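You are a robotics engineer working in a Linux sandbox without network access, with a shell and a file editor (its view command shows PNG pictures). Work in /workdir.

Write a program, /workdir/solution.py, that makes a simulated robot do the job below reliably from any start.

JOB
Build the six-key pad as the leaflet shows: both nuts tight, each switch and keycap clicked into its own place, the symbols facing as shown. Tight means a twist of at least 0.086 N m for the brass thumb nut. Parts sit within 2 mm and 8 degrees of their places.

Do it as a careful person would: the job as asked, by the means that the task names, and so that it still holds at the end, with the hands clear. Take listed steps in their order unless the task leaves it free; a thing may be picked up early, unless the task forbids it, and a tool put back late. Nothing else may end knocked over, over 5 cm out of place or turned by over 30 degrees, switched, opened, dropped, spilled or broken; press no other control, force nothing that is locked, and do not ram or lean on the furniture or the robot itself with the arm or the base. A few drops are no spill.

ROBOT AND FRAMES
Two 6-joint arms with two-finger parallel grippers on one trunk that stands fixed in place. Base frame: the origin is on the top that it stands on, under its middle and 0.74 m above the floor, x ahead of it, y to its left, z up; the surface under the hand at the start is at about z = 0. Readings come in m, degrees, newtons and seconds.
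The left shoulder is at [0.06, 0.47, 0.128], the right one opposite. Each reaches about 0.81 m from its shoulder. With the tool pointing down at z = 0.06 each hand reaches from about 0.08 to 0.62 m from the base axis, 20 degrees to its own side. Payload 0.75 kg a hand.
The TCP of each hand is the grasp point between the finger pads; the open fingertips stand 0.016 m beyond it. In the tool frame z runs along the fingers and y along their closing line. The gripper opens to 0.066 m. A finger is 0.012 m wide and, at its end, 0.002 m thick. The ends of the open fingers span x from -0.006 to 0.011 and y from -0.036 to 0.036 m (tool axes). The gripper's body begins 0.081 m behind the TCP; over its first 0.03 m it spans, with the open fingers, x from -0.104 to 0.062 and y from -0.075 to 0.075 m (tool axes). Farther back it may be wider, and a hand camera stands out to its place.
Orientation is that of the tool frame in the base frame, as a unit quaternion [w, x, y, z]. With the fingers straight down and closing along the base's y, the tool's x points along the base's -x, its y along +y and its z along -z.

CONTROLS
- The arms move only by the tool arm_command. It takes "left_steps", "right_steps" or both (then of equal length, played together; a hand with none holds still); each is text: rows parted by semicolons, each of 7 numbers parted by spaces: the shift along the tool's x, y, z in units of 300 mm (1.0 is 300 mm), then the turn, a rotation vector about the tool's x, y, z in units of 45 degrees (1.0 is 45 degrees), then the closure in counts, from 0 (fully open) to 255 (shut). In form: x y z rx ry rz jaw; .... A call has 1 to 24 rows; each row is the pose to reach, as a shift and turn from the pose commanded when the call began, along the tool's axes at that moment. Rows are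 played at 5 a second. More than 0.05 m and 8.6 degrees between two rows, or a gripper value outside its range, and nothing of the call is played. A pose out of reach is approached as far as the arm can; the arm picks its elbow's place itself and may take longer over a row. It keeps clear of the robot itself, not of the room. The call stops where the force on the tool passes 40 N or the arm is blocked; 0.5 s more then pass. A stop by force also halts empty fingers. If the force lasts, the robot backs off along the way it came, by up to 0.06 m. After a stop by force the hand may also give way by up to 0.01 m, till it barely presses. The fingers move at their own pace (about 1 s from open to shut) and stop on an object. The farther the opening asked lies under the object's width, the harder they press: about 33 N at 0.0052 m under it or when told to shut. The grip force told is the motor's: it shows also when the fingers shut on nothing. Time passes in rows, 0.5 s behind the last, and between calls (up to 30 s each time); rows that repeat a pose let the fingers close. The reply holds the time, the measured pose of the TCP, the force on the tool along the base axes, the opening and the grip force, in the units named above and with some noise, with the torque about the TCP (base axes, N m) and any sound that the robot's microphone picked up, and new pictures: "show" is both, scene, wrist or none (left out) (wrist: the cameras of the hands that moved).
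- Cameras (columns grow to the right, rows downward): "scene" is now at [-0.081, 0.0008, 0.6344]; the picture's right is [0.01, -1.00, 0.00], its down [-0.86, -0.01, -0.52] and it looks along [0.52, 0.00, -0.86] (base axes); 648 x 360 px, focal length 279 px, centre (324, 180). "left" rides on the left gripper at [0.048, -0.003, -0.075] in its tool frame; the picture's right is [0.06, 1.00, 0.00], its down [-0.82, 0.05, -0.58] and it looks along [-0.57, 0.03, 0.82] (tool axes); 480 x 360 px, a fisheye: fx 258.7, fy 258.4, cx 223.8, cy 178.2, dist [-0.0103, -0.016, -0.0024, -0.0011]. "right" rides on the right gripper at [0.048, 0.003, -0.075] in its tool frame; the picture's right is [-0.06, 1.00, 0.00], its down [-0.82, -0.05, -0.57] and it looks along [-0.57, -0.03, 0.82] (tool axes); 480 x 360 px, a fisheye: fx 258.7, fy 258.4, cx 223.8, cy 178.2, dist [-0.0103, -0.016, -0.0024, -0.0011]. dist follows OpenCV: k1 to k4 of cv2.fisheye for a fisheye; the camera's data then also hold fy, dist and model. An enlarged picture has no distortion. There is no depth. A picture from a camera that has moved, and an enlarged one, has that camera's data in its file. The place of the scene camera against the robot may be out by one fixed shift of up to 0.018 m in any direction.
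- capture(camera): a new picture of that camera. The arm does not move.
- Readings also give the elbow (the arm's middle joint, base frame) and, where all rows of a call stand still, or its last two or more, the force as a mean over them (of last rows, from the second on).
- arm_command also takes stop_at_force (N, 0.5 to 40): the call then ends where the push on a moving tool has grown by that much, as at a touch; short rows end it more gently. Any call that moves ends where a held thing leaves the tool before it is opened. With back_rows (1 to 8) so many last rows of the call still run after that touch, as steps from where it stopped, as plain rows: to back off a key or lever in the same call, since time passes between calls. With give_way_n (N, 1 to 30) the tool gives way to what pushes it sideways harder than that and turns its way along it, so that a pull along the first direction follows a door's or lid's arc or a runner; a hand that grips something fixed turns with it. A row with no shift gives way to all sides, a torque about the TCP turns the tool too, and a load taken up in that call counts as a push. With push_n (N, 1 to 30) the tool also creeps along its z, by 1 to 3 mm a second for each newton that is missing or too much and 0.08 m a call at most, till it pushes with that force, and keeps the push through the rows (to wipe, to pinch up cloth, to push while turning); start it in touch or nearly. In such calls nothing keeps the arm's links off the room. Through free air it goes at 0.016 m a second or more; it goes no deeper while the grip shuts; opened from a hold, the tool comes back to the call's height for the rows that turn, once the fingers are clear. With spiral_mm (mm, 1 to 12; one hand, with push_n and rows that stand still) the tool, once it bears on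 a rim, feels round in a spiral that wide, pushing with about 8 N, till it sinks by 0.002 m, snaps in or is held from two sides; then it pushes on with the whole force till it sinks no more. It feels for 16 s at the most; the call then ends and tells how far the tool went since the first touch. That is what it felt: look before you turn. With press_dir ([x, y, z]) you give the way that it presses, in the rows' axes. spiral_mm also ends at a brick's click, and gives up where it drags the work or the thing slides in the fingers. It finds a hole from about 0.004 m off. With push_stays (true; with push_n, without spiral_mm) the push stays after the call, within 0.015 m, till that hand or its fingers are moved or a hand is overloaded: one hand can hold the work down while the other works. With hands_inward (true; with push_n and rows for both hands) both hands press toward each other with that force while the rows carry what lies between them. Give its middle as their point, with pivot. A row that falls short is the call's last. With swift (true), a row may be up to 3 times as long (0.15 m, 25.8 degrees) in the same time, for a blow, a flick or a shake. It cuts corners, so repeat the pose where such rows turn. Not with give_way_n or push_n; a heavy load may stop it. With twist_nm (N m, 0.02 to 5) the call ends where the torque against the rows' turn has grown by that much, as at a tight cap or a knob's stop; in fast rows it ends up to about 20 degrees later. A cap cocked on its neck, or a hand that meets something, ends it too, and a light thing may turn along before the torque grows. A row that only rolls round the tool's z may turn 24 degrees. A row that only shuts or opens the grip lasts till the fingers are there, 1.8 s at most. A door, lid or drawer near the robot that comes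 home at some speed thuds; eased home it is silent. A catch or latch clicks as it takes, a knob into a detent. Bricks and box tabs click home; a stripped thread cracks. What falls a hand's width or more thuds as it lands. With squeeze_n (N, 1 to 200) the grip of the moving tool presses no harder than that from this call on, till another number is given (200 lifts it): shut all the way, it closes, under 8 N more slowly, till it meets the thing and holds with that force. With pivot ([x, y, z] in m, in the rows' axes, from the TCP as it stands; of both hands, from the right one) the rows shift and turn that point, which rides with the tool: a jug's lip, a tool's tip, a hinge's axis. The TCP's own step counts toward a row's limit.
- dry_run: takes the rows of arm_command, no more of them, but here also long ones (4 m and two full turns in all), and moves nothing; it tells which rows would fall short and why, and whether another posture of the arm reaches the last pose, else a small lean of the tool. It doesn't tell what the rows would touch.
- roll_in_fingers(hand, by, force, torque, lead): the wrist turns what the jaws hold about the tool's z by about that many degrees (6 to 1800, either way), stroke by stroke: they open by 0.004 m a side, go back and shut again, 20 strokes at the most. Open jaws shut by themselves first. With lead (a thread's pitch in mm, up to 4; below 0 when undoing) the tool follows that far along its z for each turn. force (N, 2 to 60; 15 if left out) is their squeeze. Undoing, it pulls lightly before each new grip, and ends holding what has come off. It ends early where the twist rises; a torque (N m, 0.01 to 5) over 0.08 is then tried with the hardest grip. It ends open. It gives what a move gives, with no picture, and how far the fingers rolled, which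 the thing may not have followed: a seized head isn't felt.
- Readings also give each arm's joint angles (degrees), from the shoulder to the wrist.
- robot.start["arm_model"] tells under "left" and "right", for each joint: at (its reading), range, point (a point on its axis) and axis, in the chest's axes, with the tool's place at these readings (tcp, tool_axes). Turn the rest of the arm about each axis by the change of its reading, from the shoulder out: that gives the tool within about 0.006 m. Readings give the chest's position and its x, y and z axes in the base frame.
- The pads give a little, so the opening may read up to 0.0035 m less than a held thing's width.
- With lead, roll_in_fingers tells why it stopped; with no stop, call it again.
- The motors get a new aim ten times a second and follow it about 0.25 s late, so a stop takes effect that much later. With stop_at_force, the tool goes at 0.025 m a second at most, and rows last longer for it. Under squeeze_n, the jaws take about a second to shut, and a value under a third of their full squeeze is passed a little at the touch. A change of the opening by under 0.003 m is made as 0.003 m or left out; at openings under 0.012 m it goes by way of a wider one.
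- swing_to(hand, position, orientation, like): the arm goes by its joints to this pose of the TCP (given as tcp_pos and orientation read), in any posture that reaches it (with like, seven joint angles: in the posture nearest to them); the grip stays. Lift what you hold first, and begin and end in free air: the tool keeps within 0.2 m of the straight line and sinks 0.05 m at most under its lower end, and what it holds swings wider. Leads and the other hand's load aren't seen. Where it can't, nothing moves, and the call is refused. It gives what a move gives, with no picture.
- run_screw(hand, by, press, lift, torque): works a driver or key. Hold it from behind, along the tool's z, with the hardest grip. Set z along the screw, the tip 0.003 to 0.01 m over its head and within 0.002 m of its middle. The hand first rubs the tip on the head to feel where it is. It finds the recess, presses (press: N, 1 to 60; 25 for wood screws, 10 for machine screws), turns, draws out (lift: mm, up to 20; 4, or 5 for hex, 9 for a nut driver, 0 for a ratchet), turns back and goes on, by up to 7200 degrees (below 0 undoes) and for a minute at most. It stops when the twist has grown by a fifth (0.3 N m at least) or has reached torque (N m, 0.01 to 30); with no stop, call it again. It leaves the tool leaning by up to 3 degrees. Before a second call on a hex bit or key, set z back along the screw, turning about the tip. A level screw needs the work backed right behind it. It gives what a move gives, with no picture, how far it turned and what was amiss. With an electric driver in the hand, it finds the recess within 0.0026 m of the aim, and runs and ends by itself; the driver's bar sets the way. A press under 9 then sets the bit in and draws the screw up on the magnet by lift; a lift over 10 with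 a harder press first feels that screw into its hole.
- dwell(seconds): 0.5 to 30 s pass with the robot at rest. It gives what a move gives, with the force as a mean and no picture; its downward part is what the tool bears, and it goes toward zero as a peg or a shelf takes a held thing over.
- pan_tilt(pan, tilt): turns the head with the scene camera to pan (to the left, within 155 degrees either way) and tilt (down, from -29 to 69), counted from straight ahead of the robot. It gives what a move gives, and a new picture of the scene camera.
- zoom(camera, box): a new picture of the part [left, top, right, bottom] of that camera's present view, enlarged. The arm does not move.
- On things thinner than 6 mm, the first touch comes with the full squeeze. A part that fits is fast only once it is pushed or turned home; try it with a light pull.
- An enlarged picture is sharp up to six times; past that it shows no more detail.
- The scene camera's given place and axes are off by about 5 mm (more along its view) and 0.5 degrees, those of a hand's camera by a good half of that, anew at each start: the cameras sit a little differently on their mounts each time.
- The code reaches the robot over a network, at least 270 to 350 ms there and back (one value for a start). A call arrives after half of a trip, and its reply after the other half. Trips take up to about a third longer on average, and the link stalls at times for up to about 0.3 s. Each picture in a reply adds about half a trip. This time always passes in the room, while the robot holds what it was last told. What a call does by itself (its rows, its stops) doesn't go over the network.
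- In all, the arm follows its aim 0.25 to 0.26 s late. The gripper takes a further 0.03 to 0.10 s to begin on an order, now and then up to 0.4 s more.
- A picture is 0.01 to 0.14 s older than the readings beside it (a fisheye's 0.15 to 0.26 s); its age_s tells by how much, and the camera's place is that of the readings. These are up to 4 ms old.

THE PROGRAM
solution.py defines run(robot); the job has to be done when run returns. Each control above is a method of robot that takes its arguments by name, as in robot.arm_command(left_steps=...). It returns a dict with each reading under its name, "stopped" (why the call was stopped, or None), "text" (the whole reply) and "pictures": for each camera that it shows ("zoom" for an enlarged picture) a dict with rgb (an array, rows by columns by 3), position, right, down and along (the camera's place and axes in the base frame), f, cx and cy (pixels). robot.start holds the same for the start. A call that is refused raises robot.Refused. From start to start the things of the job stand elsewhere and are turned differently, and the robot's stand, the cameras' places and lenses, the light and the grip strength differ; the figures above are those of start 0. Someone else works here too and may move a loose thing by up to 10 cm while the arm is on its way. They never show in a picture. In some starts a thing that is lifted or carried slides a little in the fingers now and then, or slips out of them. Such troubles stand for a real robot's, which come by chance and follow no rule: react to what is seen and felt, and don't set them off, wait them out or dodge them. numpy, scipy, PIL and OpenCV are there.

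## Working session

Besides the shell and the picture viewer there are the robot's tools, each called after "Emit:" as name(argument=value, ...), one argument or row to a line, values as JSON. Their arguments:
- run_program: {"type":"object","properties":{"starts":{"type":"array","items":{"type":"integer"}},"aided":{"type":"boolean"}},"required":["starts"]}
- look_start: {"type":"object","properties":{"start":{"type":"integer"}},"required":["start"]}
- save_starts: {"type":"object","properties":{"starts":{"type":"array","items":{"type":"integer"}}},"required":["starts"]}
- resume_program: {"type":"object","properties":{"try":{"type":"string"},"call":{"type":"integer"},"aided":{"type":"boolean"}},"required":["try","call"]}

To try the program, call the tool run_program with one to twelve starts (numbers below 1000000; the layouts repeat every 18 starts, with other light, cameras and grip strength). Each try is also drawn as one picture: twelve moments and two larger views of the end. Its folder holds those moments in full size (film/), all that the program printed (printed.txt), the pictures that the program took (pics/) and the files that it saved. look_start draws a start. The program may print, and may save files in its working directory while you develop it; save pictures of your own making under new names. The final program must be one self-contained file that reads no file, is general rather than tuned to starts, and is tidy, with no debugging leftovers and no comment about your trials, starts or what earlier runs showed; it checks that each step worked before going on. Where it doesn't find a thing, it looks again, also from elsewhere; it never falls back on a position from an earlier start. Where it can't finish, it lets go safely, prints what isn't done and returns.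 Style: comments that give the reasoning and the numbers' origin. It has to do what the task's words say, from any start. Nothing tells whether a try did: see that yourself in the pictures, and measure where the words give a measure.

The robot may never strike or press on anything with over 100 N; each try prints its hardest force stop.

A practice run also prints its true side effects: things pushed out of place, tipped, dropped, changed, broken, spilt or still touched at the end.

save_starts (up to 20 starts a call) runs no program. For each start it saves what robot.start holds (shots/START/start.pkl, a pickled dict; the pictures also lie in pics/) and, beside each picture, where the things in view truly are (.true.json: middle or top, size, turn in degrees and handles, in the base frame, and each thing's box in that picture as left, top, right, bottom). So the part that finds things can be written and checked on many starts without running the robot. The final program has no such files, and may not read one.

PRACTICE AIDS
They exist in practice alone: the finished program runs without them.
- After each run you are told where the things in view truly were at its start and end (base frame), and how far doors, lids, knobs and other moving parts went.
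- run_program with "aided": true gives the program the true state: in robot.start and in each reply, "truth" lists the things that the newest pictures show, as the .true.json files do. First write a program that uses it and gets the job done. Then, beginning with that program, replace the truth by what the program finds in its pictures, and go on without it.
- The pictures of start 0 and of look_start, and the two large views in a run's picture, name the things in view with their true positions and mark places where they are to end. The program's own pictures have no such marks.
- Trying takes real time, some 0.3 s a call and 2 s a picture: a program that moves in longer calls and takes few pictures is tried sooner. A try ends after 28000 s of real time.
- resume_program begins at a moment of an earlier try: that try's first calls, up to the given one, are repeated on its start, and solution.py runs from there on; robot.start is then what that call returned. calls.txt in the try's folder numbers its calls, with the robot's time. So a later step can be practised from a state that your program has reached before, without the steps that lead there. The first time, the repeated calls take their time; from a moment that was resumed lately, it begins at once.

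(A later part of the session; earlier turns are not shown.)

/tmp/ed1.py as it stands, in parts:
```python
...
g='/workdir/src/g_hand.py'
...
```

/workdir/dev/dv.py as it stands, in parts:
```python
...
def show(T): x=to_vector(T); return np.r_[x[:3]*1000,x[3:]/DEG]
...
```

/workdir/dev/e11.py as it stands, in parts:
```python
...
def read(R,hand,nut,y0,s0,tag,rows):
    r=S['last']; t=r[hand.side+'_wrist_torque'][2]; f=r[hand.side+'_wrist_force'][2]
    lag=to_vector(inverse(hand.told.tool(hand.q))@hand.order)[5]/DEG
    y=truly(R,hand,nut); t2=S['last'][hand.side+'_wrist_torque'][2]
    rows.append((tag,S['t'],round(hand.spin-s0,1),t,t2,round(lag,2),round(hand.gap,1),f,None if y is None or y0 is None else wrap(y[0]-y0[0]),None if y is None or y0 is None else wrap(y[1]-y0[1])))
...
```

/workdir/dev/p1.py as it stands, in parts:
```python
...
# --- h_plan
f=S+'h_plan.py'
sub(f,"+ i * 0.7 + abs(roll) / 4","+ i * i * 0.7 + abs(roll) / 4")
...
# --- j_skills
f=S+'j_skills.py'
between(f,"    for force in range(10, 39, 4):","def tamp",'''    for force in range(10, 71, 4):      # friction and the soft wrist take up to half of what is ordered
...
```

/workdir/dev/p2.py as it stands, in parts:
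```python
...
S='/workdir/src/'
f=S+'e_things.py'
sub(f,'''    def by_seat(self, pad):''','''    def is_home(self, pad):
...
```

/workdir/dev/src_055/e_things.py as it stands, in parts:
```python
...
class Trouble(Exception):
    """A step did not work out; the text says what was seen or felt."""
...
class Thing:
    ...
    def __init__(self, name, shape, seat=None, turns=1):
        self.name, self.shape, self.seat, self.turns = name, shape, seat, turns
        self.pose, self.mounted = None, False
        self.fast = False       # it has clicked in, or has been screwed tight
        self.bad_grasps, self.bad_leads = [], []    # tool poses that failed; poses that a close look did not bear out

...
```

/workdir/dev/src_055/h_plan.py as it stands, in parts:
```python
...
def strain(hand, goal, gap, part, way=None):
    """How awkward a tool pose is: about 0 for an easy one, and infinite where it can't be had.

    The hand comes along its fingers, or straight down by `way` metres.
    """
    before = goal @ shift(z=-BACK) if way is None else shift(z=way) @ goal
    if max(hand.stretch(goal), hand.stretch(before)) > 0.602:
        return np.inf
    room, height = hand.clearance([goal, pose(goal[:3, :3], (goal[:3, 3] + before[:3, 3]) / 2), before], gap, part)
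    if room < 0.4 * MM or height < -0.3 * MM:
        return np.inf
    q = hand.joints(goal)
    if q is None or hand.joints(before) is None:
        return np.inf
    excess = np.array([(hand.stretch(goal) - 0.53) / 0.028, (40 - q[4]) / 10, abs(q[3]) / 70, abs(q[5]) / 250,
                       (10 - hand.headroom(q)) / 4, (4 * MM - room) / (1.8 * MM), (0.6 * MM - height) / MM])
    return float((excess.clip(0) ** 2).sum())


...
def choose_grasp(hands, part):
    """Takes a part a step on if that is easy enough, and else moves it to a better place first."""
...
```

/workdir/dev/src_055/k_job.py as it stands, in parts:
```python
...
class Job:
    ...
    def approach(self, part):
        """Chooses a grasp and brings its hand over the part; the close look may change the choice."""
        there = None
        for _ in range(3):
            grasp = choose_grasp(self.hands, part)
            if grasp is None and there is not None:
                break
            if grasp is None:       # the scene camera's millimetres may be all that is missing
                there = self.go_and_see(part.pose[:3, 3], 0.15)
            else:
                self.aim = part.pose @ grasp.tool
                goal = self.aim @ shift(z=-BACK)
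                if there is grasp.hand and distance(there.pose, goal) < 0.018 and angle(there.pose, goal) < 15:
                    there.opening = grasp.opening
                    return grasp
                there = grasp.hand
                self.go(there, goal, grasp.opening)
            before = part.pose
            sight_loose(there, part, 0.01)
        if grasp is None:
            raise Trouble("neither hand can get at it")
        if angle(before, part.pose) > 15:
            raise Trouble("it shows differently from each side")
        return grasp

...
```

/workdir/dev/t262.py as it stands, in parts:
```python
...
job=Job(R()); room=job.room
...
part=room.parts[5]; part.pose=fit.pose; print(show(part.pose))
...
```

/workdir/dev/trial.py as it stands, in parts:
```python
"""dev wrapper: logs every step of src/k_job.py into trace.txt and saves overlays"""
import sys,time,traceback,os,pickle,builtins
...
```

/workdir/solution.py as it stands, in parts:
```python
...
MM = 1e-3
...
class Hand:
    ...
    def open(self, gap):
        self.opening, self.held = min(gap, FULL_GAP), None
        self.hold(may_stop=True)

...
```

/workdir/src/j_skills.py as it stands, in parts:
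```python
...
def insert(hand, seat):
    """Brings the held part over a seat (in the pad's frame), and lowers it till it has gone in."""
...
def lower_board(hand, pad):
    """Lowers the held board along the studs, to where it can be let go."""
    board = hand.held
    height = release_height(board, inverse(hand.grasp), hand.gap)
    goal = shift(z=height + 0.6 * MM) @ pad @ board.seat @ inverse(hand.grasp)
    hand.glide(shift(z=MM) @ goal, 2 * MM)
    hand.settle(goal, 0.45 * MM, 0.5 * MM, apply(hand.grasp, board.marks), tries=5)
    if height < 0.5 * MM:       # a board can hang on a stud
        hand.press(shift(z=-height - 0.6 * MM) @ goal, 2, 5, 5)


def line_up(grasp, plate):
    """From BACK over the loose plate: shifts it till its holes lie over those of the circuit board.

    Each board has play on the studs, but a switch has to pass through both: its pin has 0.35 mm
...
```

View /tmp/m.png

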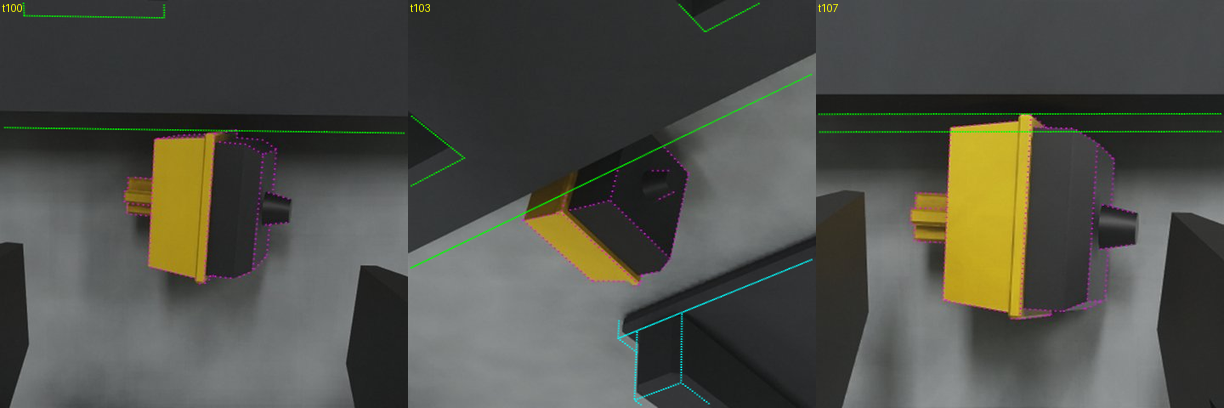

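```bash
cd /workdir && cp -r src dev/src_058 && cat dev/ed.py && python - <<'E'
import sys; sys.path.insert(0,'dev')
def sub(f,a,b):
    s=open('src/'+f).read(); assert s.count(a)==1,(f,a,s.count(a)); open('src/'+f,'w').write(s.replace(a,b))
sub('e_things.py','''        self.bad_grasps, self.bad_leads''','''        self.leeway = 0.0       # how far the fingers that pick it up may seem to cut into its neighbours
        self.bad_grasps, self.bad_leads''')
sub('h_plan.py','''    if room < 0.4 * MM or height < -0.3 * MM:''','''    if room < 0.4 * MM - part.leeway * (way is None) or height < -0.3 * MM:''')
sub('k_job.py','''        if grasp is None:
            raise Trouble("neither hand can get at it")''','''        if grasp is None:       # its neighbours are known from the scene camera alone, to about 2 mm
            part.leeway = min(part.leeway + MM, 2 * MM)
            raise Trouble("neither hand can get at it")''')
sub('j_skills.py','''0.6 * MM) @ goal, 2, 5, 5)




def fasten''','''0.6 * MM) @ goal, 2, 5, 5)


def fasten''') if False else None
E
grep -n "strain(" src/*.py | cut -c1-150; cd dev; cat >> t262.py <<'E'
for lw in (0,1,2):
    part.leeway=lw*MM; g=choose_grasp(job.hands,part); print(lw,g and (g.purpose,round(g.cost,1),g.opening,show(g.tool)[:3]))
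E
OMP_NUM_THREADS=1 python t262.py | tail -3; OMP_NUM_THREADS=1 timeout 500 python mock.py 100 | tail -3; cd ..; python dev/build.py; sed -n 1,60p solution.py
```

```text
"""small edit helpers"""
def sub(f,a,b,n=1):
    s=open(f).read(); assert s.count(a)>=1,(f,a); assert n!=1 or s.count(a)==1,(f,a,s.count(a)); open(f,'w').write(s.replace(a,b))
def between(f,a,b,new):
    s=open(f).read(); i=s.index(a); j=s.index(b,i) if b else len(s); open(f,'w').write(s[:i]+new+s[j:])
src/h_plan.py:87:def strain(hand, goal, gap, part, way=None):
src/h_plan.py:123:            best = min(best, (strain(hand, goal, width + 8, part, part.entry + 0.012), seat), key=lambda pair: pair[0])
src/h_plan.py:140:                total += strain(hand, T @ tool, width + spare, part)
src/h_plan.py:218:                cost += strain(hand, T @ tool, hand.gap + 10, part, 0.02)
0 None
1 ('move', 11.8, 30.7, array([ 4.33, -0.94,  2.31]))
2 ('move', 11.8, 30.7, array([ 4.33, -0.94,  2.31]))
left 8 right 4 done 100 sim 1765 s, real 61 s, cpu 61 s, calls 1259
unused: ['run']
twice: []
  local unused is_home {'pad'}
2495 lines; longest 120 over 120: 0
"""Builds the six-key pad of the leaflet: circuit board, plate, two thumb nuts, six switches, six keycaps.

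The arms' readings are off by millimetres and degrees, while a switch has 0.15 mm to spare in its
hole. So everything rests on fitting wire models of the things to the cameras' pictures:

1. The scene camera finds all things on the table, and each arm is calibrated by looking at the base.
2. Each part is looked at from close by, taken, and laid down anew if it has to be stood up or handed over.
3. Over its seat, the part and the pad are seen from one place, so that the camera's errors cancel.
4. A step counts as done by what is seen, felt or heard: a board lies flat, a nut bears its
   twist, a switch or keycap clicks. After a mishap the table is surveyed again and the step repeated.

Lengths are in metres and angles in degrees, unless a comment says otherwise.
"""
import copy
from contextlib import suppress
from functools import partial
from itertools import islice, product

import cv2
import numpy as np
from scipy.optimize import linear_sum_assignment
from scipy.spatial import ConvexHull
from scipy.spatial.transform import Rotation

MM = 1e-3
DEG = np.pi / 180


# ---------------------------------------------------------------- poses (4 x 4, metres)

def pose(R=None, p=None):
    T = np.eye(4)
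    if R is not None:
        T[:3, :3] = R
    if p is not None:
        T[:3, 3] = p
    return T


def shift(x=0.0, y=0.0, z=0.0):
    return pose(p=(x, y, z))


def rotation(vector):
    return cv2.Rodrigues(np.array(vector, float))[0]


def turn(axis, degrees):
    return pose(rotation(np.eye(3)["xyz".index(axis)] * degrees * DEG))


def swivel(T, degrees):
    """A pose turned about the vertical through its own origin."""
    return pose(turn("z", degrees)[:3, :3] @ T[:3, :3], T[:3, 3])


def flat(T):
    """A pose laid level on the table."""
    return shift(*T[:2, 3]) @ turn("z", bearing(T[:3, 0]))
```

```bash
cd /workdir && cat src/f_survey.py
```

```text
from e_things import *


# ---------------------------------------------------------------- finding things on the table

TABLE = (-0.08, 0.64), (-0.52, 0.52)    # the part of the table that the arms can reach (x, y)


def top_view(whole, tiles=(), grain=0.7 * MM):
    """Redraws pictures taken from one place as if that camera had looked straight down."""
    eye = whole.pose[:3, 3]
    xs, ys = (np.arange(high - grain / 2, low, -grain) for low, high in TABLE)
    ground = np.stack(np.broadcast_arrays(xs[:, None], ys, 0.0), -1).reshape(-1, 3)
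    rgb = np.zeros((len(xs), len(ys), 3), np.float32)
    for picture in (whole, *tiles):
        pixels = picture.project(ground).astype(np.float32)
        seen = picture.inside(pixels, 2).reshape(rgb.shape[:2])
        layer = cv2.remap(picture.rgb, pixels.reshape(*seen.shape, 2), None, cv2.INTER_LINEAR,
                          borderMode=cv2.BORDER_REPLICATE)
        if picture is whole:
            rgb[:] = first = layer
            blind = ~seen
        elif seen.any():
            # Each enlarged picture has an exposure of its own.
            rgb[seen] = layer[seen] * (first[seen].mean(0) / (layer[seen].mean(0) + 1e-3))
    view = Picture(dict(rgb=rgb.clip(0, 255).astype(np.uint8), position=eye, right=(0, -1, 0), down=(-1, 0, 0),
                        along=(0, 0, -1), f=eye[2] / grain, cx=(TABLE[1][1] - eye[1]) / grain,
                        cy=(TABLE[0][1] - eye[0]) / grain))
    view.blind = blind.astype(np.uint8)
    return view


def cover(view, things, margin=2):
    """Which pixels of a top view show one of the things or nothing, or lie within `margin` of those."""
    mask = view.blind.copy()
    for thing in things:
        for corners in thing.shape.hulls:
            points = apply(thing.pose, corners)
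            points[:, 2] = points[:, 2].clip(None, view.pose[2, 3] - 0.03)
            cv2.fillConvexPoly(mask, cv2.convexHull(view.project(points).round().astype(np.int32)), 1)
    return cv2.dilate(mask, np.ones((2 * margin + 1,) * 2, np.uint8))


def table_colour(view, things):
    """The bare table's colour at each pixel: the median over 12 cm, large things left out."""
    rgb = view.rgb.copy()
    taken = cover(view, things, 6) > 0
    rgb[taken] = np.median(rgb[~taken][::17], axis=0)
    small = cv2.medianBlur(cv2.resize(rgb, None, fx=1 / 8, fy=1 / 8, interpolation=cv2.INTER_AREA), 21)
    return cv2.resize(small, rgb.shape[1::-1]).astype(np.float32) + 1


def find_large(view, thing, shape, taken, prior, level=0.0, rolls=(0,), pitches=(0,)):
    """The best fit of a large thing anywhere in a top view, but on the things already `taken`."""
    middle = shift(*np.mean(TABLE, axis=1), level)
    grain = view.grain(middle[:3, 3])
    # With steps of 4 degrees, the ends of these things are off by 3 mm at the most.
    edges = EdgeMap(view, 3 * MM / grain, 0.45 / grain, cover(view, taken))
    found = [(*edges.slide(shape, middle @ turn("z", yaw) @ turn("x", roll)), roll)
             for yaw in range(0, 360 // thing.turns, 4) for roll in rolls[::2]]
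    places = []
    for _, T, roll in sorted(found, key=lambda found: -found[0]):
        T = T @ turn("x", -roll)
        if len(places) < 4 and all(distance(T, other) > 0.02 or angle(T, other) > 15 for other in places):
            places.append(T)
    return max((search(view.around(T[:3, 3], shape.radius + 0.05), shape,
                       [swivel(T, yaw) @ turn("y", pitch) @ turn("x", roll)
                        for yaw in range(-6, 7, 2) for roll in rolls for pitch in pitches],
                       0.025, 1.2 * MM, prior) for T in places), key=lambda fit: fit.share)


def find_stand(view, stand, room):
    """Boards hide most of a stand's edges, so it is found as a dark patch of its size."""
    shade = (view.smooth / table_colour(view, room.things())).mean(2)
    dark = np.clip(0.62 - shade, -0.15, 0.15) * (1 - cover(view, room.things())) * (1 - cover(view, [room.robot], 35))
    dark = cv2.resize(dark.astype(np.float32), None, fx=1 / 3, fy=1 / 3, interpolation=cv2.INTER_AREA)
    best = 0.0, None
    for yaw in range(0, 180, 3):
        patch = np.zeros((91, 91), np.float32)
        for extra, value in ((8, -1), (0, 1)):
            corners = apply(turn("z", yaw), rect(131 + extra, 54 + extra, 0) * MM)
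            pixels = np.round(45 - corners[:, 1::-1] / 3 / view.grain((0, 0, 0)))
            cv2.fillConvexPoly(patch, pixels.astype(np.int32), value)
        _, merit, _, pixel = cv2.minMaxLoc(cv2.filter2D(dark, -1, patch, borderType=cv2.BORDER_CONSTANT))
        if merit > best[0]:
            best = merit, stand.lying(*view.on_level(np.multiply(pixel, 3) + 1, 4 * MM)[0, :2], yaw)
    if best[0] < 15:        # a quarter of a stand scores about 50
        return None
    T = best[1]
    return search(view.around(T[:3, 3], 0.12), stand.shape, [swivel(T, yaw) for yaw in range(-4, 5, 2)], 8 * MM, MM,
                  resting(MM, 0.3), room.screen(T[:3, 3], 0.07)).pose


def changes(view, earlier, base):
    """How much each pixel differs from an earlier top view, from 0 to 1, allowing for the pad's slide."""
    now, then = (8 * np.sqrt(cv2.GaussianBlur(v.smooth, (0, 0), 1.5) + 8) for v in (view, earlier))
    then *= np.median((now / then)[::9, ::9], axis=(0, 1))
    if base.pose is not None:
        corners = (view.project(apply(T, rect(150, 60, PLATE_TOP)[:3] * MM)) for T in (earlier.poses[base], base.pose))
        slid = cv2.warpAffine(then, cv2.getAffineTransform(*map(np.float32, corners)), then.shape[1::-1])
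        then = np.where(cover(view, [base], 15)[..., None] > 0, slid, then)
    change = ((now - then) ** 2).sum(2)
    return change / (change + 6.0 ** 2)     # the grain gives about 1, and a piece 10 to 50


def unexplained(view, room, changed):
    """The middles of patches of edges that are new or, failing an earlier view, unaccounted for; strongest first."""
    root = 8 * np.sqrt(view.smooth + 8)
    slope = ((cv2.Sobel(root, -1, 1, 0) ** 2 + cv2.Sobel(root, -1, 0, 1) ** 2) / 64).sum(2)
    edges = slope ** 2 / (slope ** 2 + 12.0 ** 2)
    found = [part for part in room.things() if part in room.parts and not part.mounted]
    if changed is None:
        found += [part for part in room.things() if part.mounted and isinstance(part, Piece)]
        for thing in room.things(room.robot):
            for pixel in Outline(view, thing.shape, thing.pose, 2).pixels:
                cv2.circle(edges, pixel.round().astype(int).tolist(), 4, 0, -1)
    edges *= (1 - cover(view, [room.robot, room.leaflet, *found], 3)) * (1 if changed is None else changed)
    density = cv2.GaussianBlur(edges, (0, 0), 6.5 * MM / view.grain((0, 0, 0)))
    while True:
        _, peak, _, pixel = cv2.minMaxLoc(density)
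        if peak < 0.05:
            return
        yield pixel
        cv2.circle(density, pixel, round(0.02 / view.grain((0, 0, 0))), 0, -1)


def pixels_of(view, points):
    """The rows and the columns at which points show."""
    return tuple(np.clip(view.project(points), 0, (view.width - 1, view.height - 1)).round().astype(int).T[::-1])


def colour_seen(view, table, piece, T):
    hidden = piece.blank.hides(piece.paint, apply(inverse(T), view.pose[:3, 3]))
    at = pixels_of(view, apply(T, piece.paint[~hidden | hidden.all()]))
    return np.median(100 * view.smooth[at] / table[at], axis=0)


def colour_misfit(seen, own):
    """About 1 or less for a match, and over 1.5 for the nearest other colour. Shade spares the hue."""
    (light, chroma), (own_light, own_chroma) = ((c.mean(), c - c.mean()) for c in (seen + 1, own))
    vivid, own_vivid = np.linalg.norm(chroma) / light, np.linalg.norm(own_chroma) / own_light
    hue = np.arccos(np.clip(unit(chroma) @ unit(own_chroma), -1, 1)) / DEG * min(1, own_vivid / 0.3) ** 2
    return float(np.linalg.norm([hue / 12, (vivid - own_vivid) / (0.12 + 0.3 * own_vivid),
                                 np.log(light / own_light) / 0.25]))


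def find_pieces(view, room, pieces, tumbled, changed):
    """Fits a nut, a switch and a cap to each patch, and shares the patches out by fit and colour.

    Pieces lie in their likeliest pose unless they may have `tumbled`; fallen onto something, they may lie anyhow.
    """
    table = table_colour(view, room.things())
    costs, poses, known = [], [], []
    for pixel in islice(unexplained(view, room, changed), len(pieces) + 10):
        ray = np.concatenate([view.on_level(pixel, z * MM) for z in range(40, -1, -1)])
        level = max(ray[room.clearance(ray) < 0, 2], default=0.0)
        point = view.on_level(pixel, level + 7 * MM)[0]
        patch, screen, tried = view.around(point, 0.04), room.screen(point, 0.02), {}
        anyhow = tumbled and level > 4 * MM
        for piece in pieces:
            if type(piece) not in tried:
                tilts = piece.rests if tumbled else piece.rests[:1]
                guesses = [T for z in {0.0, level} for T in piece.guesses(point, z, tilts)]
                fit = search(patch, piece.blank, guesses, 12 * MM, 0.8 * MM, resting(MM, 1.5), screen)
                if anyhow and fit.share < 0.8:
                    guesses = piece.guesses(point, level - 3 * MM, range(0, 180, 20))
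                    fit = max(fit, search(patch, piece.blank, guesses, 12 * MM, 0.8 * MM, near(4 * MM, 10), screen, 6),
                              key=lambda found: found.share)
                twice = any(kind is type(piece) and distance(T, fit.pose) < 5 * MM for kind, T in known)
                known.append((type(piece), fit.pose))
                tried[type(piece)] = fit.pose, colour_seen(view, table, piece, fit.pose), 4 * (1 - fit.share + twice)
        found = [tried[type(piece)] for piece in pieces]
        costs.append([cost + colour_misfit(colour, piece.colour)
                      + sum(distance(T, bad) < 8 * MM for bad in piece.bad_leads)
                      for piece, (T, colour, cost) in zip(pieces, found)])
        poses.append([T for T, _, _ in found])
    limit = 3.5 if changed is None else 6       # something new is worth a close look, however it fits
    costs = np.reshape(costs, (-1, len(pieces))).clip(None, limit)
    for i, k in zip(*linear_sum_assignment(costs)):
        if costs[i, k] < limit:
            piece, T = pieces[k], poses[i][k]
            piece.pose = search_closely(view.around(T[:3, 3], 0.03), piece.shape, piece.facings(T), 3 * MM, 0.7 * MM,
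                                        resting(MM, 1.5), room.screen(T[:3, 3], 0.02), tries=4).pose


def find_again(view, room, thing):
    """The pose of a thing that a top view shows within a few millimetres of where it was, or None."""
    shape, own, reach, yaws = thing.shape, [], 5 * MM, (0,)
    if thing is room.base:
        # One key further along, the pad still fits fairly well, so the search has to reach the better place.
        shape, own, reach, yaws = room.pad(), [part for part in room.parts if part.mounted], 0.05, range(-8, 9, 2)
    point = thing.pose[:3, 3]
    patch = view.around(point, shape.radius + reach + 0.015)
    if min(patch.width, patch.height) < 20:
        return None
    prior = near(3 * MM, 3) if thing in room.parts else resting(0.5 * MM, 0.2)
    fit = search(patch, shape, [swivel(thing.pose, yaw) for yaw in yaws], reach, MM, prior,
                 room.screen(point, shape.radius, thing, *own))
    if isinstance(thing, Piece):
        colour = colour_seen(view, table_colour(view, room.things()), thing, fit.pose)
        if colour_misfit(colour, thing.colour) > 2:
            return None
    if fit.share < 0.55:
        return None
    return fit.pose if thing in room.parts else flat(fit.pose)


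def find_leaflet(view, room):
    guesses = [shift(0.48) @ turn("z", yaw) for yaw in range(-30, 31, 2)]
    room.leaflet.pose = search(view, room.leaflet.shape, guesses, 0.2, 3 * MM, resting(6 * MM, 0.5)).pose


def find_landmarks(view, room, head):
    """Finds the base and the tray, which tell the scene camera's height and tilt, and their sightings."""
    room.base.pose = room.tray.pose = None
    find_leaflet(view, room)
    sightings, stance = [], inverse(head.correction) @ view.pose
    for thing in (room.base, room.tray):
        fit = find_large(view, thing, thing.shape, room.things(), resting(10 * MM, 1))
        if fit.share > 0.55:
            thing.pose = fit.pose
            sightings.append(Sighting(head, stance, thing, view, fit))
    if room.base.pose is None:
        raise Trouble("the scene camera shows no base")
    calibrate(sightings)
    view.pose = head.viewpoint(stance)
    find_leaflet(view, room)
    return sightings


def find_flat(view, room, thing, shape):
    """The pose of the base or the tray, wherever on the table a top view shows it, or None."""
    taken = [other for other in room.things() if not other.mounted and other not in room.parts[2:]]
    fit = find_large(view, thing, shape, taken, resting(MM, 0.3))
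    return flat(fit.pose) if fit.share > 0.55 else None


def find_missing(view, room, tumbled=True, changed=None):
    """Looks all over a top view for the things that have no pose."""
    for thing, shape in ((room.base, room.pad()), (room.tray, room.tray.shape)):
        if thing.pose is None:
            thing.pose = find_flat(view, room, thing, shape)
    for board, level in product(room.parts[1::-1], (8, PLATE_TOP)):
        if board.pose is None and not board.mounted:
            # Half off its stand, a board leans by up to 35 degrees across and 8 along. Dropped, it may lie on the pad.
            beneath = room.stands if level < DECK_Z else [room.base, room.parts[0], *room.stands]
            fit = find_large(view, board, board.shape, room.things(*beneath), resting(30 * MM, 15), level * MM,
                             (-30, -15, 0, 15, 30), (-6, 0, 6))
            printed = cover(view, [room.leaflet])[pixels_of(view, fit.pose[None, :3, 3])].any()
            board.pose = board.like(fit.pose, board.heading) if fit.share > 0.65 and not printed else None
    for stand in room.stands:
        if stand.pose is None:
            stand.pose = find_stand(view, stand, room)
    pieces = [piece for piece in room.parts[2:] if piece.pose is None and not piece.mounted]
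    if pieces:
        find_pieces(view, room, pieces, tumbled, changed)


# ---------------------------------------------------------------- calibration

class Sighting:
    """A fit of a landmark (a thing that lies flat on the table) by a camera that stood at `stance`."""

    def __init__(self, camera, stance, landmark, picture, fit):
        self.camera, self.stance, self.landmark = camera, stance, landmark
        self.view = inverse(picture.pose) @ fit.pose
        self.root = 3 * np.linalg.cholesky(fit.information + np.eye(6)).T

    def misfit(self, T):
        return self.root @ to_vector(inverse(self.camera.viewpoint(self.stance) @ self.view) @ T)


def calibrate(sightings):
    """Finds the errors of the cameras and arms, and the landmarks' places, that best fit all sightings.

    Returns each sighting's misfit in standard deviations.
    """
    cameras, marks = (list(dict.fromkeys(getattr(s, name) for s in sightings)) for name in ("camera", "landmark"))
    starts = [flat(mark.pose) for mark in marks]
    ends = np.cumsum([len(camera.ERRORS) for camera in cameras])

    def misfits(x):
        *errors, places = np.split(x, ends)
        for camera, sizes in zip(cameras, errors):
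            camera.set_errors(sizes * camera.ERRORS)
        for mark, T, (dx, dy, yaw) in zip(marks, starts, places.reshape(-1, 3)):
            mark.pose = shift(dx * 0.1, dy * 0.1) @ swivel(T, yaw * 10)
        return np.array([s.misfit(s.landmark.pose) for s in sightings])

    x, weights = np.zeros(ends[-1] + 3 * len(marks)), np.ones((len(sightings), 1))
    for _ in range(6):
        now, unity = misfits(x), np.eye(len(x))
        J = np.stack([((misfits(x + step * 1e-5) - now) * weights).ravel() / 1e-5 for step in unity], 1)
        x = x - np.linalg.solve(J.T @ J + unity, J.T @ (now * weights).ravel() + x)
        sizes = np.sqrt((misfits(x) ** 2).mean(1))
        weights = 1 / np.sqrt(1 + (sizes[:, None] / 2) ** 2)
    return sizes


class Head:
    """The scene camera. It is turned once and then stays, so that one correction holds for it."""

    ERRORS = np.r_[[10 * MM] * 3, [0.5 * DEG] * 3]

    def __init__(self, robot):
        self.robot, self.correction, self.centre = robot, np.eye(4), np.eye(4)

    def set_errors(self, x):
        self.correction = self.centre @ from_vector(x) @ inverse(self.centre)

    def viewpoint(self, given):
        return self.correction @ given

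    def view(self):
        """A top view of the table, from enlarged pictures that each hold about 0.45 by 0.25 m."""
        whole = Picture(self.robot.capture(camera="scene")["pictures"]["scene"])
        self.centre = shift(*whole.pose[:3, 3])
        size, tile = np.array([whole.width, whole.height]), np.array([176, 98])
        pixels = whole.project([(x, y, 0) for x in (-0.05, 0.56) for y in (-0.48, 0.48)])
        low, high = pixels.min(0).clip(0, size), pixels.max(0).clip(0, size)
        us, vs = (np.linspace(a, b - t, int(np.ceil((b - a) / (t - 4)))) for a, b, t in zip(low, high, tile))
        tiles = [Picture(self.robot.zoom(camera="scene", box=[u, v, u + tile[0], v + tile[1]])["pictures"]["zoom"])
                 for v in vs for u in us]
        for picture in (whole, *tiles):
            picture.pose = self.viewpoint(picture.pose)
        return top_view(whole, tiles)
```

```bash
cd /workdir && sed -n 48,94p src/a_geometry.py; sed -n 120,202p src/b_shapes.py; sed -n 228,264p src/b_shapes.py; cat src/c_vision.py
```

```text
def inverse(T):
    return pose(T[:3, :3].T, -T[:3, :3].T @ T[:3, 3])


def apply(T, points):
    return np.asarray(points) @ T[:3, :3].T + T[:3, 3]


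def from_vector(x):
    """Pose from a shift and a rotation vector."""
    return pose(rotation(x[3:]), x[:3])


def to_vector(T):
    return np.r_[T[:3, 3], Rotation.from_matrix(T[:3, :3]).as_rotvec()]


def distance(A, B):
    return float(np.linalg.norm(A[:3, 3] - B[:3, 3]))


def angle(A, B):
    """Degrees between the orientations of two poses."""
    return float(np.arccos(np.clip((np.trace(A[:3, :3].T @ B[:3, :3]) - 1) / 2, -1, 1)) / DEG)


def tilt(T):
    """Degrees between a pose's z axis and the vertical."""
    return float(np.arccos(np.clip(T[2, 2], -1, 1)) / DEG)


def bearing(v):
    return float(np.arctan2(v[1], v[0]) / DEG)


def wrap(degrees, period=360):
    return (degrees + period / 2) % period - period / 2


def unit(v):
    return v / (np.linalg.norm(v, axis=-1, keepdims=True) + 1e-12)


def nearest_rotation(M):
    u, _, vt = np.linalg.svd(M)
    return u @ vt
        s.prism(ring(6.03, DECK_Z, x, n=6), ring(6.03, 18.9, x, n=6))
        s.prism(ring(2.05, SEAT_Z, x, n=12), ring(2.05, STUD_TOP - 1.1, x, n=12), True, (False, False))
        s.prism(ring(2.05, STUD_TOP - 1.1, x, n=12), ring(1.22, STUD_TOP, x, n=12), True, (False, True))
    return s.loop(rect(170.2, 5.15, DECK_Z + 0.05, y=-33.95))


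def rings_shape(places):
    """The circuit board's holes with their gilt rings."""
    s = Shape()
    for x in places:
        s.loop(ring(4.1, BOARD_THICK, x, n=16)).loop(ring(2.3 if x in STUD_X else 2.16, BOARD_THICK, x, n=16))
    return s


def board_shape():
    top = BOARD_THICK
    s = rings_shape(STUD_X + KEY_X).solid(rect(170, 32, 0), rect(170, 32, top))
    s.solid(rect(34, 20, 0, -43, 24), rect(34, 20, top, -43, 24))      # the tab
    s.solid(rect(28, 13, top, -43, 27), rect(28, 13, 5, -43, 27))      # the socket and the chip on it
    s.solid(rect(110, 8, -1.8), rect(110, 8, 0))                       # the switches' sockets underneath
    outline = np.array([(85, 16), (-26, 16), (-26, 34), (-60, 34), (-60, 16), (-85, 16), (-85, -16), (85, -16)])
    for z in (0, top):
        s.loop(np.c_[outline, np.full(8, z)])
    return s


def plate_shape():
    top, hole = PLATE_THICK, 14.24
    s = Shape().box(170, 32, 0, top)
    for x in STUD_X:
        s.loop(ring(2.2, top, x, n=16))
    for x in KEY_X:
        s.loop(rect(hole, hole, top, x))
    # The holes can be seen through: only two rails and the bars between them hide anything.
    ends = np.r_[-85, np.add.outer(KEY_X, (-hole / 2, hole / 2)).ravel(), 85].reshape(-1, 2)
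    bars = [(b - a, 32, (a + b) / 2, 0) for a, b in ends]
    rails = [(170, 16 - hole / 2, 0, side * (8 + hole / 4)) for side in (-1, 1)]
    s.solids = [Shape().box(w, d, 0, top, x, y).solids[0] for w, d, x, y in bars + rails]
    return s


def nut_shape():
    s = Shape().prism(ring(9, 3), ring(9, NUT_HEIGHT), True).loop(ring(2.42, NUT_HEIGHT, n=16))
    return s.solid(ring(4, 0, n=8), ring(4, 3, n=8))


def plus(long, short, z):
    a, b = long / 2, short / 2
    return np.array([(x * c - y * s, x * s + y * c, z) for c, s in ((1, 0), (0, 1), (-1, 0), (0, -1))
                     for x, y in ((a, -b), (a, b), (b, b))])


def switch_shape():
    """Origin in the middle of the flange's underside, which comes to lie on the plate."""
    s = Shape().prism(ring(1.25, -7.9, n=12), ring(1.82, -5.05, n=12), True, (False, False))
    s.prism(rect(12.24, 12.24, -5.05), rect(14, 14, -3.27), loops=(True, False))
    s.box(14, 14, -3.27, 0, loops=(False, False)).box(15.62, 15.62, 0.04, 1.07, loops=(True, False))
    s.prism(rect(14.75, 14.75, 1.07), rect(13.46, 13.46, HOUSING_TOP))
    s.loop(rect(6.72, 6.72, HOUSING_TOP + 0.2)).loop(plus(4, 1.35, STEM_TOP))
    for w, d in ((4, 1.35), (1.35, 4)):
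        s.prism(rect(w, d, HOUSING_TOP), rect(w, d, STEM_TOP), True, (False, False))
    return s


def triangle(back, point):
    return np.array([(back, -3.83, 0), (point, 0, 0), (back, 3.83, 0)])


def cap_shape(symbol=()):
    s = Shape().prism(rect(17.8, 17.8, 0), rect(15.5, 15.5, CAP_HEIGHT))
    for outline in symbol:
        s.loop(outline + (0, 0, CAP_HEIGHT + 0.1))
    return s


SYMBOLS = {"white": [triangle(4.97, 0), triangle(0, -4.97)],
           "teal": [triangle(-2.94, 4.43)],
           "grey": [triangle(-4.97, 0), triangle(0, 4.97)],
           "orange": [rect(6.44, 6.44, 0)],
           "black": [rect(8.8, 2.08, 0)],
           "pink": [plus(8.8, 2.08, 0)]}




def finger_shape(gap):
    """The fingers' outline near their tips, as the hand's camera sees it."""
    s = Shape()
    for front, outer, rear, knee, root in both_fingers(gap, (4.5, 0.17, 1.8), (4.5, 1.74, 1.8), (-4.82, -0.12, 0.06),
                                                       (9.73, 11.5, -22.5), (-15.7, 2.94, -29.5)):
        s.line(front, rear).line(front, outer).line(outer, knee).line(rear, root)
    return s


def finger_screen(gap):
    """What the fingers hide from the hand's camera, with about 0.4 mm to spare."""
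    s = Shape()
    for points in both_fingers(gap, (5.7, -0.3, 0.4), (5.7, 2.1, 0.4), (-5.2, -0.5, 0.4), (-5.2, 2.5, 0.4),
                               (18, 27, -60), (18, 5, -60), (-33, 7, -75), (-33, 45, -75)):
        s.solid(points)
    for points in both_fingers(gap, (23, 8, -56), (23, 36, -56), (27, 8, -70), (27, 36, -70),
                               (-28, 8, -95), (-28, 50, -95)):
        s.solid(points)
    return s


def finger_body():
    """Points on the hull of the finger at +y, with the jaws shut."""
    end, knee, root = (np.array([(front, inner, z), (rear, inner, z), (rear, outer, z), ((front + rear) / 2, outer, z),
                                 (front, outer, z)])
                       for z, rear, front, inner, outer in ((0, -5.5, 5.5, 0, 2), (-25, -15, 12, 2, 13),
                                                            (-70, -33, 29, 6, 30)))
    tip, shank = Shape().prism(end, knee, loops=(True, False)), Shape().prism(knee, root)
    return np.r_[tip.samples(2.5 * MM), shank.samples(8 * MM)]


def gripper_body():
    """Points on the rail, the camera and the bracket opposite it."""
    s = Shape().box(68, 152, -122, -92, -2).box(34, 30, -112, -84, 47).box(80, 52, -145, -108, -70)
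    return s.samples(12 * MM)
from b_shapes import *


# ---------------------------------------------------------------- pictures and model fitting

class Picture:
    """A camera's picture with its lens; `pose` is the camera's pose in the robot's base frame."""

    def __init__(self, data):
        self.rgb = data["rgb"]
        self.height, self.width = self.rgb.shape[:2]
        axes = np.stack([data["right"], data["down"], data["along"]], 1)
        self.pose = pose(nearest_rotation(axes), data["position"])
        self.focal = np.array([data["f"], data.get("fy", data["f"])])
        self.centre = np.array([data["cx"], data["cy"]]) - 0.5      # pixel middles count from 0.5
        self.fisheye = data.get("dist")
        self.smooth = cv2.GaussianBlur(self.rgb.astype(np.float32), (0, 0), 1.0)

    def around(self, point, radius):
        """The part of this picture that lies within `radius` (m) of a point."""
        middle, half = self.project(point)[0], radius / self.grain(point)
        (u0, v0), (u1, v1) = np.clip([middle - half, middle + half], 0, (self.width, self.height)).astype(int)
        part = copy.copy(self)
        part.rgb, part.smooth = self.rgb[v0:v1, u0:u1], self.smooth[v0:v1, u0:u1]
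        part.height, part.width, part.centre = v1 - v0, u1 - u0, self.centre - (u0, v0)
        return part

    def grain(self, point):
        """Metres to a pixel at a point."""
        seen = apply(inverse(self.pose), point)
        return (seen[2] if self.fisheye is None else np.linalg.norm(seen)) / self.focal[0]

    def _bend(self, theta):
        return 1 + sum(k * theta ** (2 * i + 2) for i, k in enumerate(self.fisheye))

    def pixels(self, points):
        """Where points, given in the camera's frame, show."""
        if self.fisheye is None:
            return points[:, :2] / np.maximum(points[:, 2:], 1e-4) * self.focal + self.centre
        r = np.hypot(points[:, :1], points[:, 1:2]) + 1e-12
        theta = np.arctan2(r, points[:, 2:])
        return points[:, :2] / r * theta * self._bend(theta) * self.focal + self.centre

    def rays(self, pixels):
        m = (np.atleast_2d(pixels) - self.centre) / self.focal
        if self.fisheye is None:
            return unit(np.c_[m, np.ones(len(m))])
        bent = theta = np.linalg.norm(m, axis=1, keepdims=True) + 1e-12
        for _ in range(6):
            theta = bent / self._bend(theta)
        return np.c_[m / bent * np.sin(theta), np.cos(theta)]

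    def project(self, points):
        return self.pixels(apply(inverse(self.pose), np.atleast_2d(points)))

    def on_level(self, pixels, z):
        """Where the pixels' rays meet the level plane at height z."""
        rays = self.rays(pixels) @ self.pose[:3, :3].T
        return self.pose[:3, 3] + rays * ((z - self.pose[2, 3]) / np.minimum(rays[:, 2:], -1e-3))

    def inside(self, pixels, margin=3):
        return ((pixels > margin) & (pixels < np.array([self.width, self.height]) - 1 - margin)).all(1)


class Outline:
    """Points every few pixels along the edges of a shape at pose T that a picture shows."""

    def __init__(self, picture, shape, T, step=5.0, screen=None, clip=True):
        view = inverse(picture.pose) @ T
        eye, e = inverse(view)[:3, 3], shape.edges
        sight = eye - e[:, :3]
        sides = (e[:, 6:9] * sight).sum(1) * (e[:, 9:] * sight).sum(1)
        a, b = apply(view, e[:, :3]), apply(view, e[:, 3:6])
        length = np.linalg.norm(picture.pixels(a) - picture.pixels(b), axis=1).clip(0, 3000)
        # Carrying the remainder from edge to edge samples a ring of short edges evenly, too.
        reach = np.cumsum(np.where(sides <= 0, length, 0))
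        at = np.arange(step / 2, reach[-1], step)
        i = np.searchsorted(reach, at)
        along = e[i, 3:6] - e[i, :3]
        points = e[i, 3:6] - along * ((reach[i] - at) / length[i])[:, None]
        seen = apply(view, points)
        keep = (seen[:, 2] > 0.01) & (picture.inside(picture.pixels(seen)) | (not clip))
        keep[keep] = ~shape.hides(points[keep], eye)
        if screen is not None:
            keep[keep] = ~screen.hides(apply(T, points[keep]), picture.pose[:3, 3])
        self.picture, self.points, self.pixels = picture, points[keep], picture.pixels(seen[keep])
        self.tangents = unit(picture.pixels(apply(view, self.points + unit(along[keep]) * 1e-4)) - self.pixels)
        self.normals = self.tangents[:, ::-1] * (-1, 1)

    def match(self, radius):
        """Finds the picture's edge across each point, within `radius` pixels."""
        offsets = np.arange(-radius - 1, radius + 1.01, 0.5)
        profile = 0
        for slide in (-1.5, 0, 1.5):
            at = (self.pixels + self.tangents * slide)[:, None] + self.normals[:, None] * offsets[:, None]
            profile = profile + cv2.remap(self.picture.smooth, at.astype(np.float32), None, cv2.INTER_LINEAR,
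                                          borderMode=cv2.BORDER_REPLICATE) / 3
        # The grain grows with the root of the brightness, so slopes are judged against that.
        profile = profile * 4 / np.sqrt(profile.mean(1, keepdims=True) + 8)
        slope = np.linalg.norm(profile[:, 2:] - profile[:, :-2], axis=2)
        before, here, after, offsets = slope[:, :-2], slope[:, 1:-1], slope[:, 2:], offsets[2:-2]
        merit = ((here >= before) & (here >= after)) * here / (here + 3) * np.exp(-0.8 * (offsets / radius) ** 2)
        best = np.arange(len(merit)), merit.argmax(1)
        a, b, c = before[best], here[best], after[best]
        offset = offsets[best[1]] + 0.5 * np.clip(0.5 * (a - c) / np.minimum(a - 2 * b + c, -1e-6), -1, 1)
        self.found = self.pixels + self.normals * offset[:, None]
        self.weights = (merit[best] > 0) * (b > 0.8) * (b / (b + 2)) ** 2      # 0.8: the grain's slope

    def misfit(self, T):
        """Distances (pixels) to the found edges at pose T, and their change with a step of T."""
        view = inverse(self.picture.pose) @ T
        seen = apply(view, self.points)
        pixels = self.picture.pixels(seen)
        pull = np.stack([((self.picture.pixels(seen + axis * 1e-6) - pixels) * self.normals).sum(1) / 1e-6
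                         for axis in view[:3, :3].T], 1)
        return ((self.found - pixels) * self.normals).sum(1), np.c_[pull, np.cross(self.points, pull)]


class Fit:
    """A fitted pose, the share of the model's edges that the pictures confirm, and its information."""

    def __init__(self, T, share=0.0, count=0, information=np.zeros((6, 6))):
        self.pose, self.share, self.count, self.information = T, share, count, information


def near(metres, degrees):
    """A prior: the pose is about as guessed, on all axes or on each. Priors give standard deviations."""
    return lambda guess, T: to_vector(inverse(guess) @ T) / np.r_[np.ones(3) * metres, np.ones(3) * degrees * DEG]


def resting(metres, degrees):
    """A prior: height and tilt are about as guessed, place and turn on the table are free."""
    return lambda guess, T: np.r_[(T[:3, 3] - guess[:3, 3]) / (0.3, 0.3, metres),
                                  np.cross(T[2, :3], guess[2, :3]) / (degrees * DEG)]


def refine(picture, shape, T, prior, radii=(5, 3, 2, 2), screen=None):
    """Moves a shape from pose T till its edges lie on the picture's; prior(T) holds it back."""
    step = np.clip(shape.radius / picture.grain(T[:3, 3]) / 8, 2, 5)
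    for radius in radii:
        outline = Outline(picture, shape, T, step, screen)
        if len(outline.points) < 12:
            return Fit(T)
        outline.match(radius)
        found, known = outline.weights, prior(T)
        slope = np.stack([(prior(T @ from_vector(step * 1e-6)) - known) / 1e-6 for step in np.eye(6)], 1)
        for width in (0.5, 0.3, 0.2, 0.2):
            misfit, J = outline.misfit(T)
            # Neighbouring points share their errors, so ten of them count as one of 1 px.
            weights = 0.1 * found / (1 + (misfit / max(0.5, radius * width)) ** 2)
            information = J.T @ (J * weights[:, None])
            T = T @ from_vector(np.linalg.solve(information + slope.T @ slope + np.eye(6),
                                                J.T @ (misfit * weights) - slope.T @ prior(T)))
    return Fit(T, float(np.mean((np.abs(misfit) < 1) * np.minimum(1, found / 0.4))), len(found), information)


class EdgeMap:
    """A shrunken picture's edge strength in eight directions, to try many poses quickly."""

    def __init__(self, picture, shrink, reach, blind=None):
        self.picture, self.shrink, self.reach = picture, shrink, int(np.ceil(reach / shrink))
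        size = round(picture.width / shrink), round(picture.height / shrink)
        self.scale = np.divide(size, (picture.width, picture.height))
        small = cv2.resize(picture.rgb.astype(np.float32), size, interpolation=cv2.INTER_AREA)
        small = cv2.GaussianBlur(8 * np.sqrt(small + 8), (0, 0), 0.8)
        gx, gy = cv2.Sobel(small, -1, 1, 0) / 8, cv2.Sobel(small, -1, 0, 1) / 8
        xx, xy, yy = (gx * gx).sum(2), (gx * gy).sum(2), (gy * gy).sum(2)
        strength = np.sqrt(xx + yy)
        if blind is not None:
            strength *= 1 - cv2.resize(blind, size, interpolation=cv2.INTER_NEAREST)
        self.pad = 2 * self.reach + 1
        self.maps = []
        for a in np.arange(8) * np.pi / 4:
            agree = ((xx - yy) * np.cos(a) + 2 * xy * np.sin(a)) / (xx + yy + 1e-6)
            merit = np.maximum(agree, 0) ** 2 * strength ** 2 / (strength ** 2 + 2.0 ** 2)
            self.maps.append(np.pad(merit.astype(np.float32), self.pad, constant_values=0.1))

    def slide(self, shape, T, screen=None):
        """The best merit of the shape's outline when slid over the picture, and the pose for it."""
        outline = Outline(self.picture, shape, T, 2.5 * self.shrink, screen, clip=False)
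        r = self.reach
        at = np.round((outline.pixels + 0.5) * self.scale - 0.5).astype(int) + self.pad
        within = ((at >= r) & (at < np.array(self.maps[0].shape[::-1]) - r)).all(1)
        if within.sum() < 8:
            return 0.0, T
        bins = np.round(np.arctan2(outline.normals[:, 1], outline.normals[:, 0]) / (np.pi / 8)).astype(int) % 8
        total = sum(self.maps[k][v - r:v + r + 1, u - r:u + r + 1] for (u, v), k in zip(at[within], bins[within]))
        v, u = np.unravel_index(total.argmax(), total.shape)
        middle = apply(inverse(self.picture.pose) @ T, outline.points[within].mean(0))
        ray = self.picture.rays(self.picture.pixels(middle[None]) + (np.array([u, v]) - r) / self.scale)[0]
        step = self.picture.pose[:3, :3] @ (ray * middle[2] / ray[2] - middle)
        return float(total.max() / (within.sum() + 5)), shift(*step) @ T


def search(picture, shape, guesses, reach, detail, prior, screen=None, tries=3):
    """The best fit that starts within `reach` (m) of one of the guessed poses.

    `detail` (m) is how far a guess's outline may be off in form; it sets the coarseness.
    """
    grain = picture.grain(guesses[0][:3, 3])
    shrink = max(1.0, detail / grain)
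    edges = EdgeMap(picture, shrink, reach / grain)
    ranked = sorted(((*edges.slide(shape, guess, screen), guess) for guess in guesses), key=lambda found: -found[0])
    radii = [r for r in (16, 10, 6, 4) if r < 3.5 * shrink] + [3, 2, 2]
    return max((refine(picture, shape, T, partial(prior, guess), radii, screen) for _, T, guess in ranked[:tries]),
               key=lambda fit: fit.share)


def search_closely(picture, shape, guesses, reach, detail, prior, screen=None, tries=3):
    """A search, and finer ones around its result.

    Close parallel edges easily catch a fit a little too near, too far or too tilted.
    """
    fit = search(picture, shape, guesses, reach, detail, prior, screen, tries)
    prior = partial(prior, min(guesses, key=lambda T: angle(T, fit.pose)))
    step = 3 * picture.grain(fit.pose[:3, 3]) / shape.radius        # moves the outline by about three pixels
    edges = EdgeMap(picture, 2.0, 12)
    for _ in range(3):
        R, place, sight = fit.pose[:3, :3], fit.pose[:3, 3], fit.pose[:3, 3] - picture.pose[:3, 3]
        nearby = [pose(rotation(picture.pose[:3, 0] * tip * step) @ R, place + sight * away * step)
                  for away in range(-2, 3) for tip in (-2.7, 0, 2.7)]
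        ranked = sorted((edges.slide(shape, T, screen) for T in nearby), key=lambda found: -found[0])
        finer = max((refine(picture, shape, T, prior, (3, 2, 2), screen) for _, T in ranked[:4]),
                    key=lambda found: found.share)
        if finer.share < fit.share + 0.015:
            break
        fit = finer
    return fit
```

```bash
cd /workdir && grep -n -i -E "open\(['\"]|pickle|truth|aided|\bstart [0-9]|trial|run [0-9]|debug|todo|imwrite|earlier run|tries\b" solution.py; grep -n "print(" solution.py; python - <<'E'
import re
s=open('/workdir/solution.py').read()
print('quad blank:',s.count('\n\n\n\n'),'trailing ws:',len(re.findall(r' +\n',s)))
E
```

```text
564:def search(picture, shape, guesses, reach, detail, prior, screen=None, tries=3):
574:    return max((refine(picture, shape, T, partial(prior, guess), radii, screen) for _, T, guess in ranked[:tries]),
578:def search_closely(picture, shape, guesses, reach, detail, prior, screen=None, tries=3):
583:    fit = search(picture, shape, guesses, reach, detail, prior, screen, tries)
1072:                                        resting(MM, 1.5), room.screen(T[:3, 3], 0.02), tries=4).pose
1466:    def settle(self, goal, across, upright, points=Piece.marks, tries=8):
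1470:        The fewer tries are left, the less choosy it pays to be.
1472:        for tried, ease in enumerate(np.linspace(1, 1.5, tries) ** 2):
2045:    hand.settle(goal, 3 * MM, 0.6 * MM, apply(hand.grasp, Piece.marks), tries=3)
2078:            hand.settle(over((CAP_HEIGHT + 2.5) * MM), MM, 1.5 * MM, apply(hand.grasp, part.marks), tries=4)
2082:        hand.settle(over(part.entry + 1.2 * MM), 0.33 * MM, 0.6 * MM, apply(hand.grasp, part.marks), tries=10)
2106:    hand.settle(goal, 0.45 * MM, 0.5 * MM, apply(hand.grasp, board.marks), tries=5)
2126:        hand.settle(goal, 0.3 * MM, 0.4 * MM, apply(hand.grasp, keys), tries=10)
2246:TRIES = 7       # so often a part may go wrong before the job is given up
2259:        self.line_ups = 3   # tries that are left to line the boards up
2466:                if mishaps >= TRIES or steps > 3 * TRIES:
2301:                print(f"Looking again: {trouble}.")
2473:                    print(f"The {part.name}: {trouble}.")
2490:        print(f"Giving up: {trouble}.")
2495:    print("Not fitted: " + ", ".join(undone) + "." if undone else "The pad is built.")
quad blank: 0 trailing ws: 0
```

```bash
cd /workdir && cp solution.py dev/solution_059.py && md5sum solution.py
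```

```text
dee748470705e6299957a0fcfd2b8760  solution.py
```

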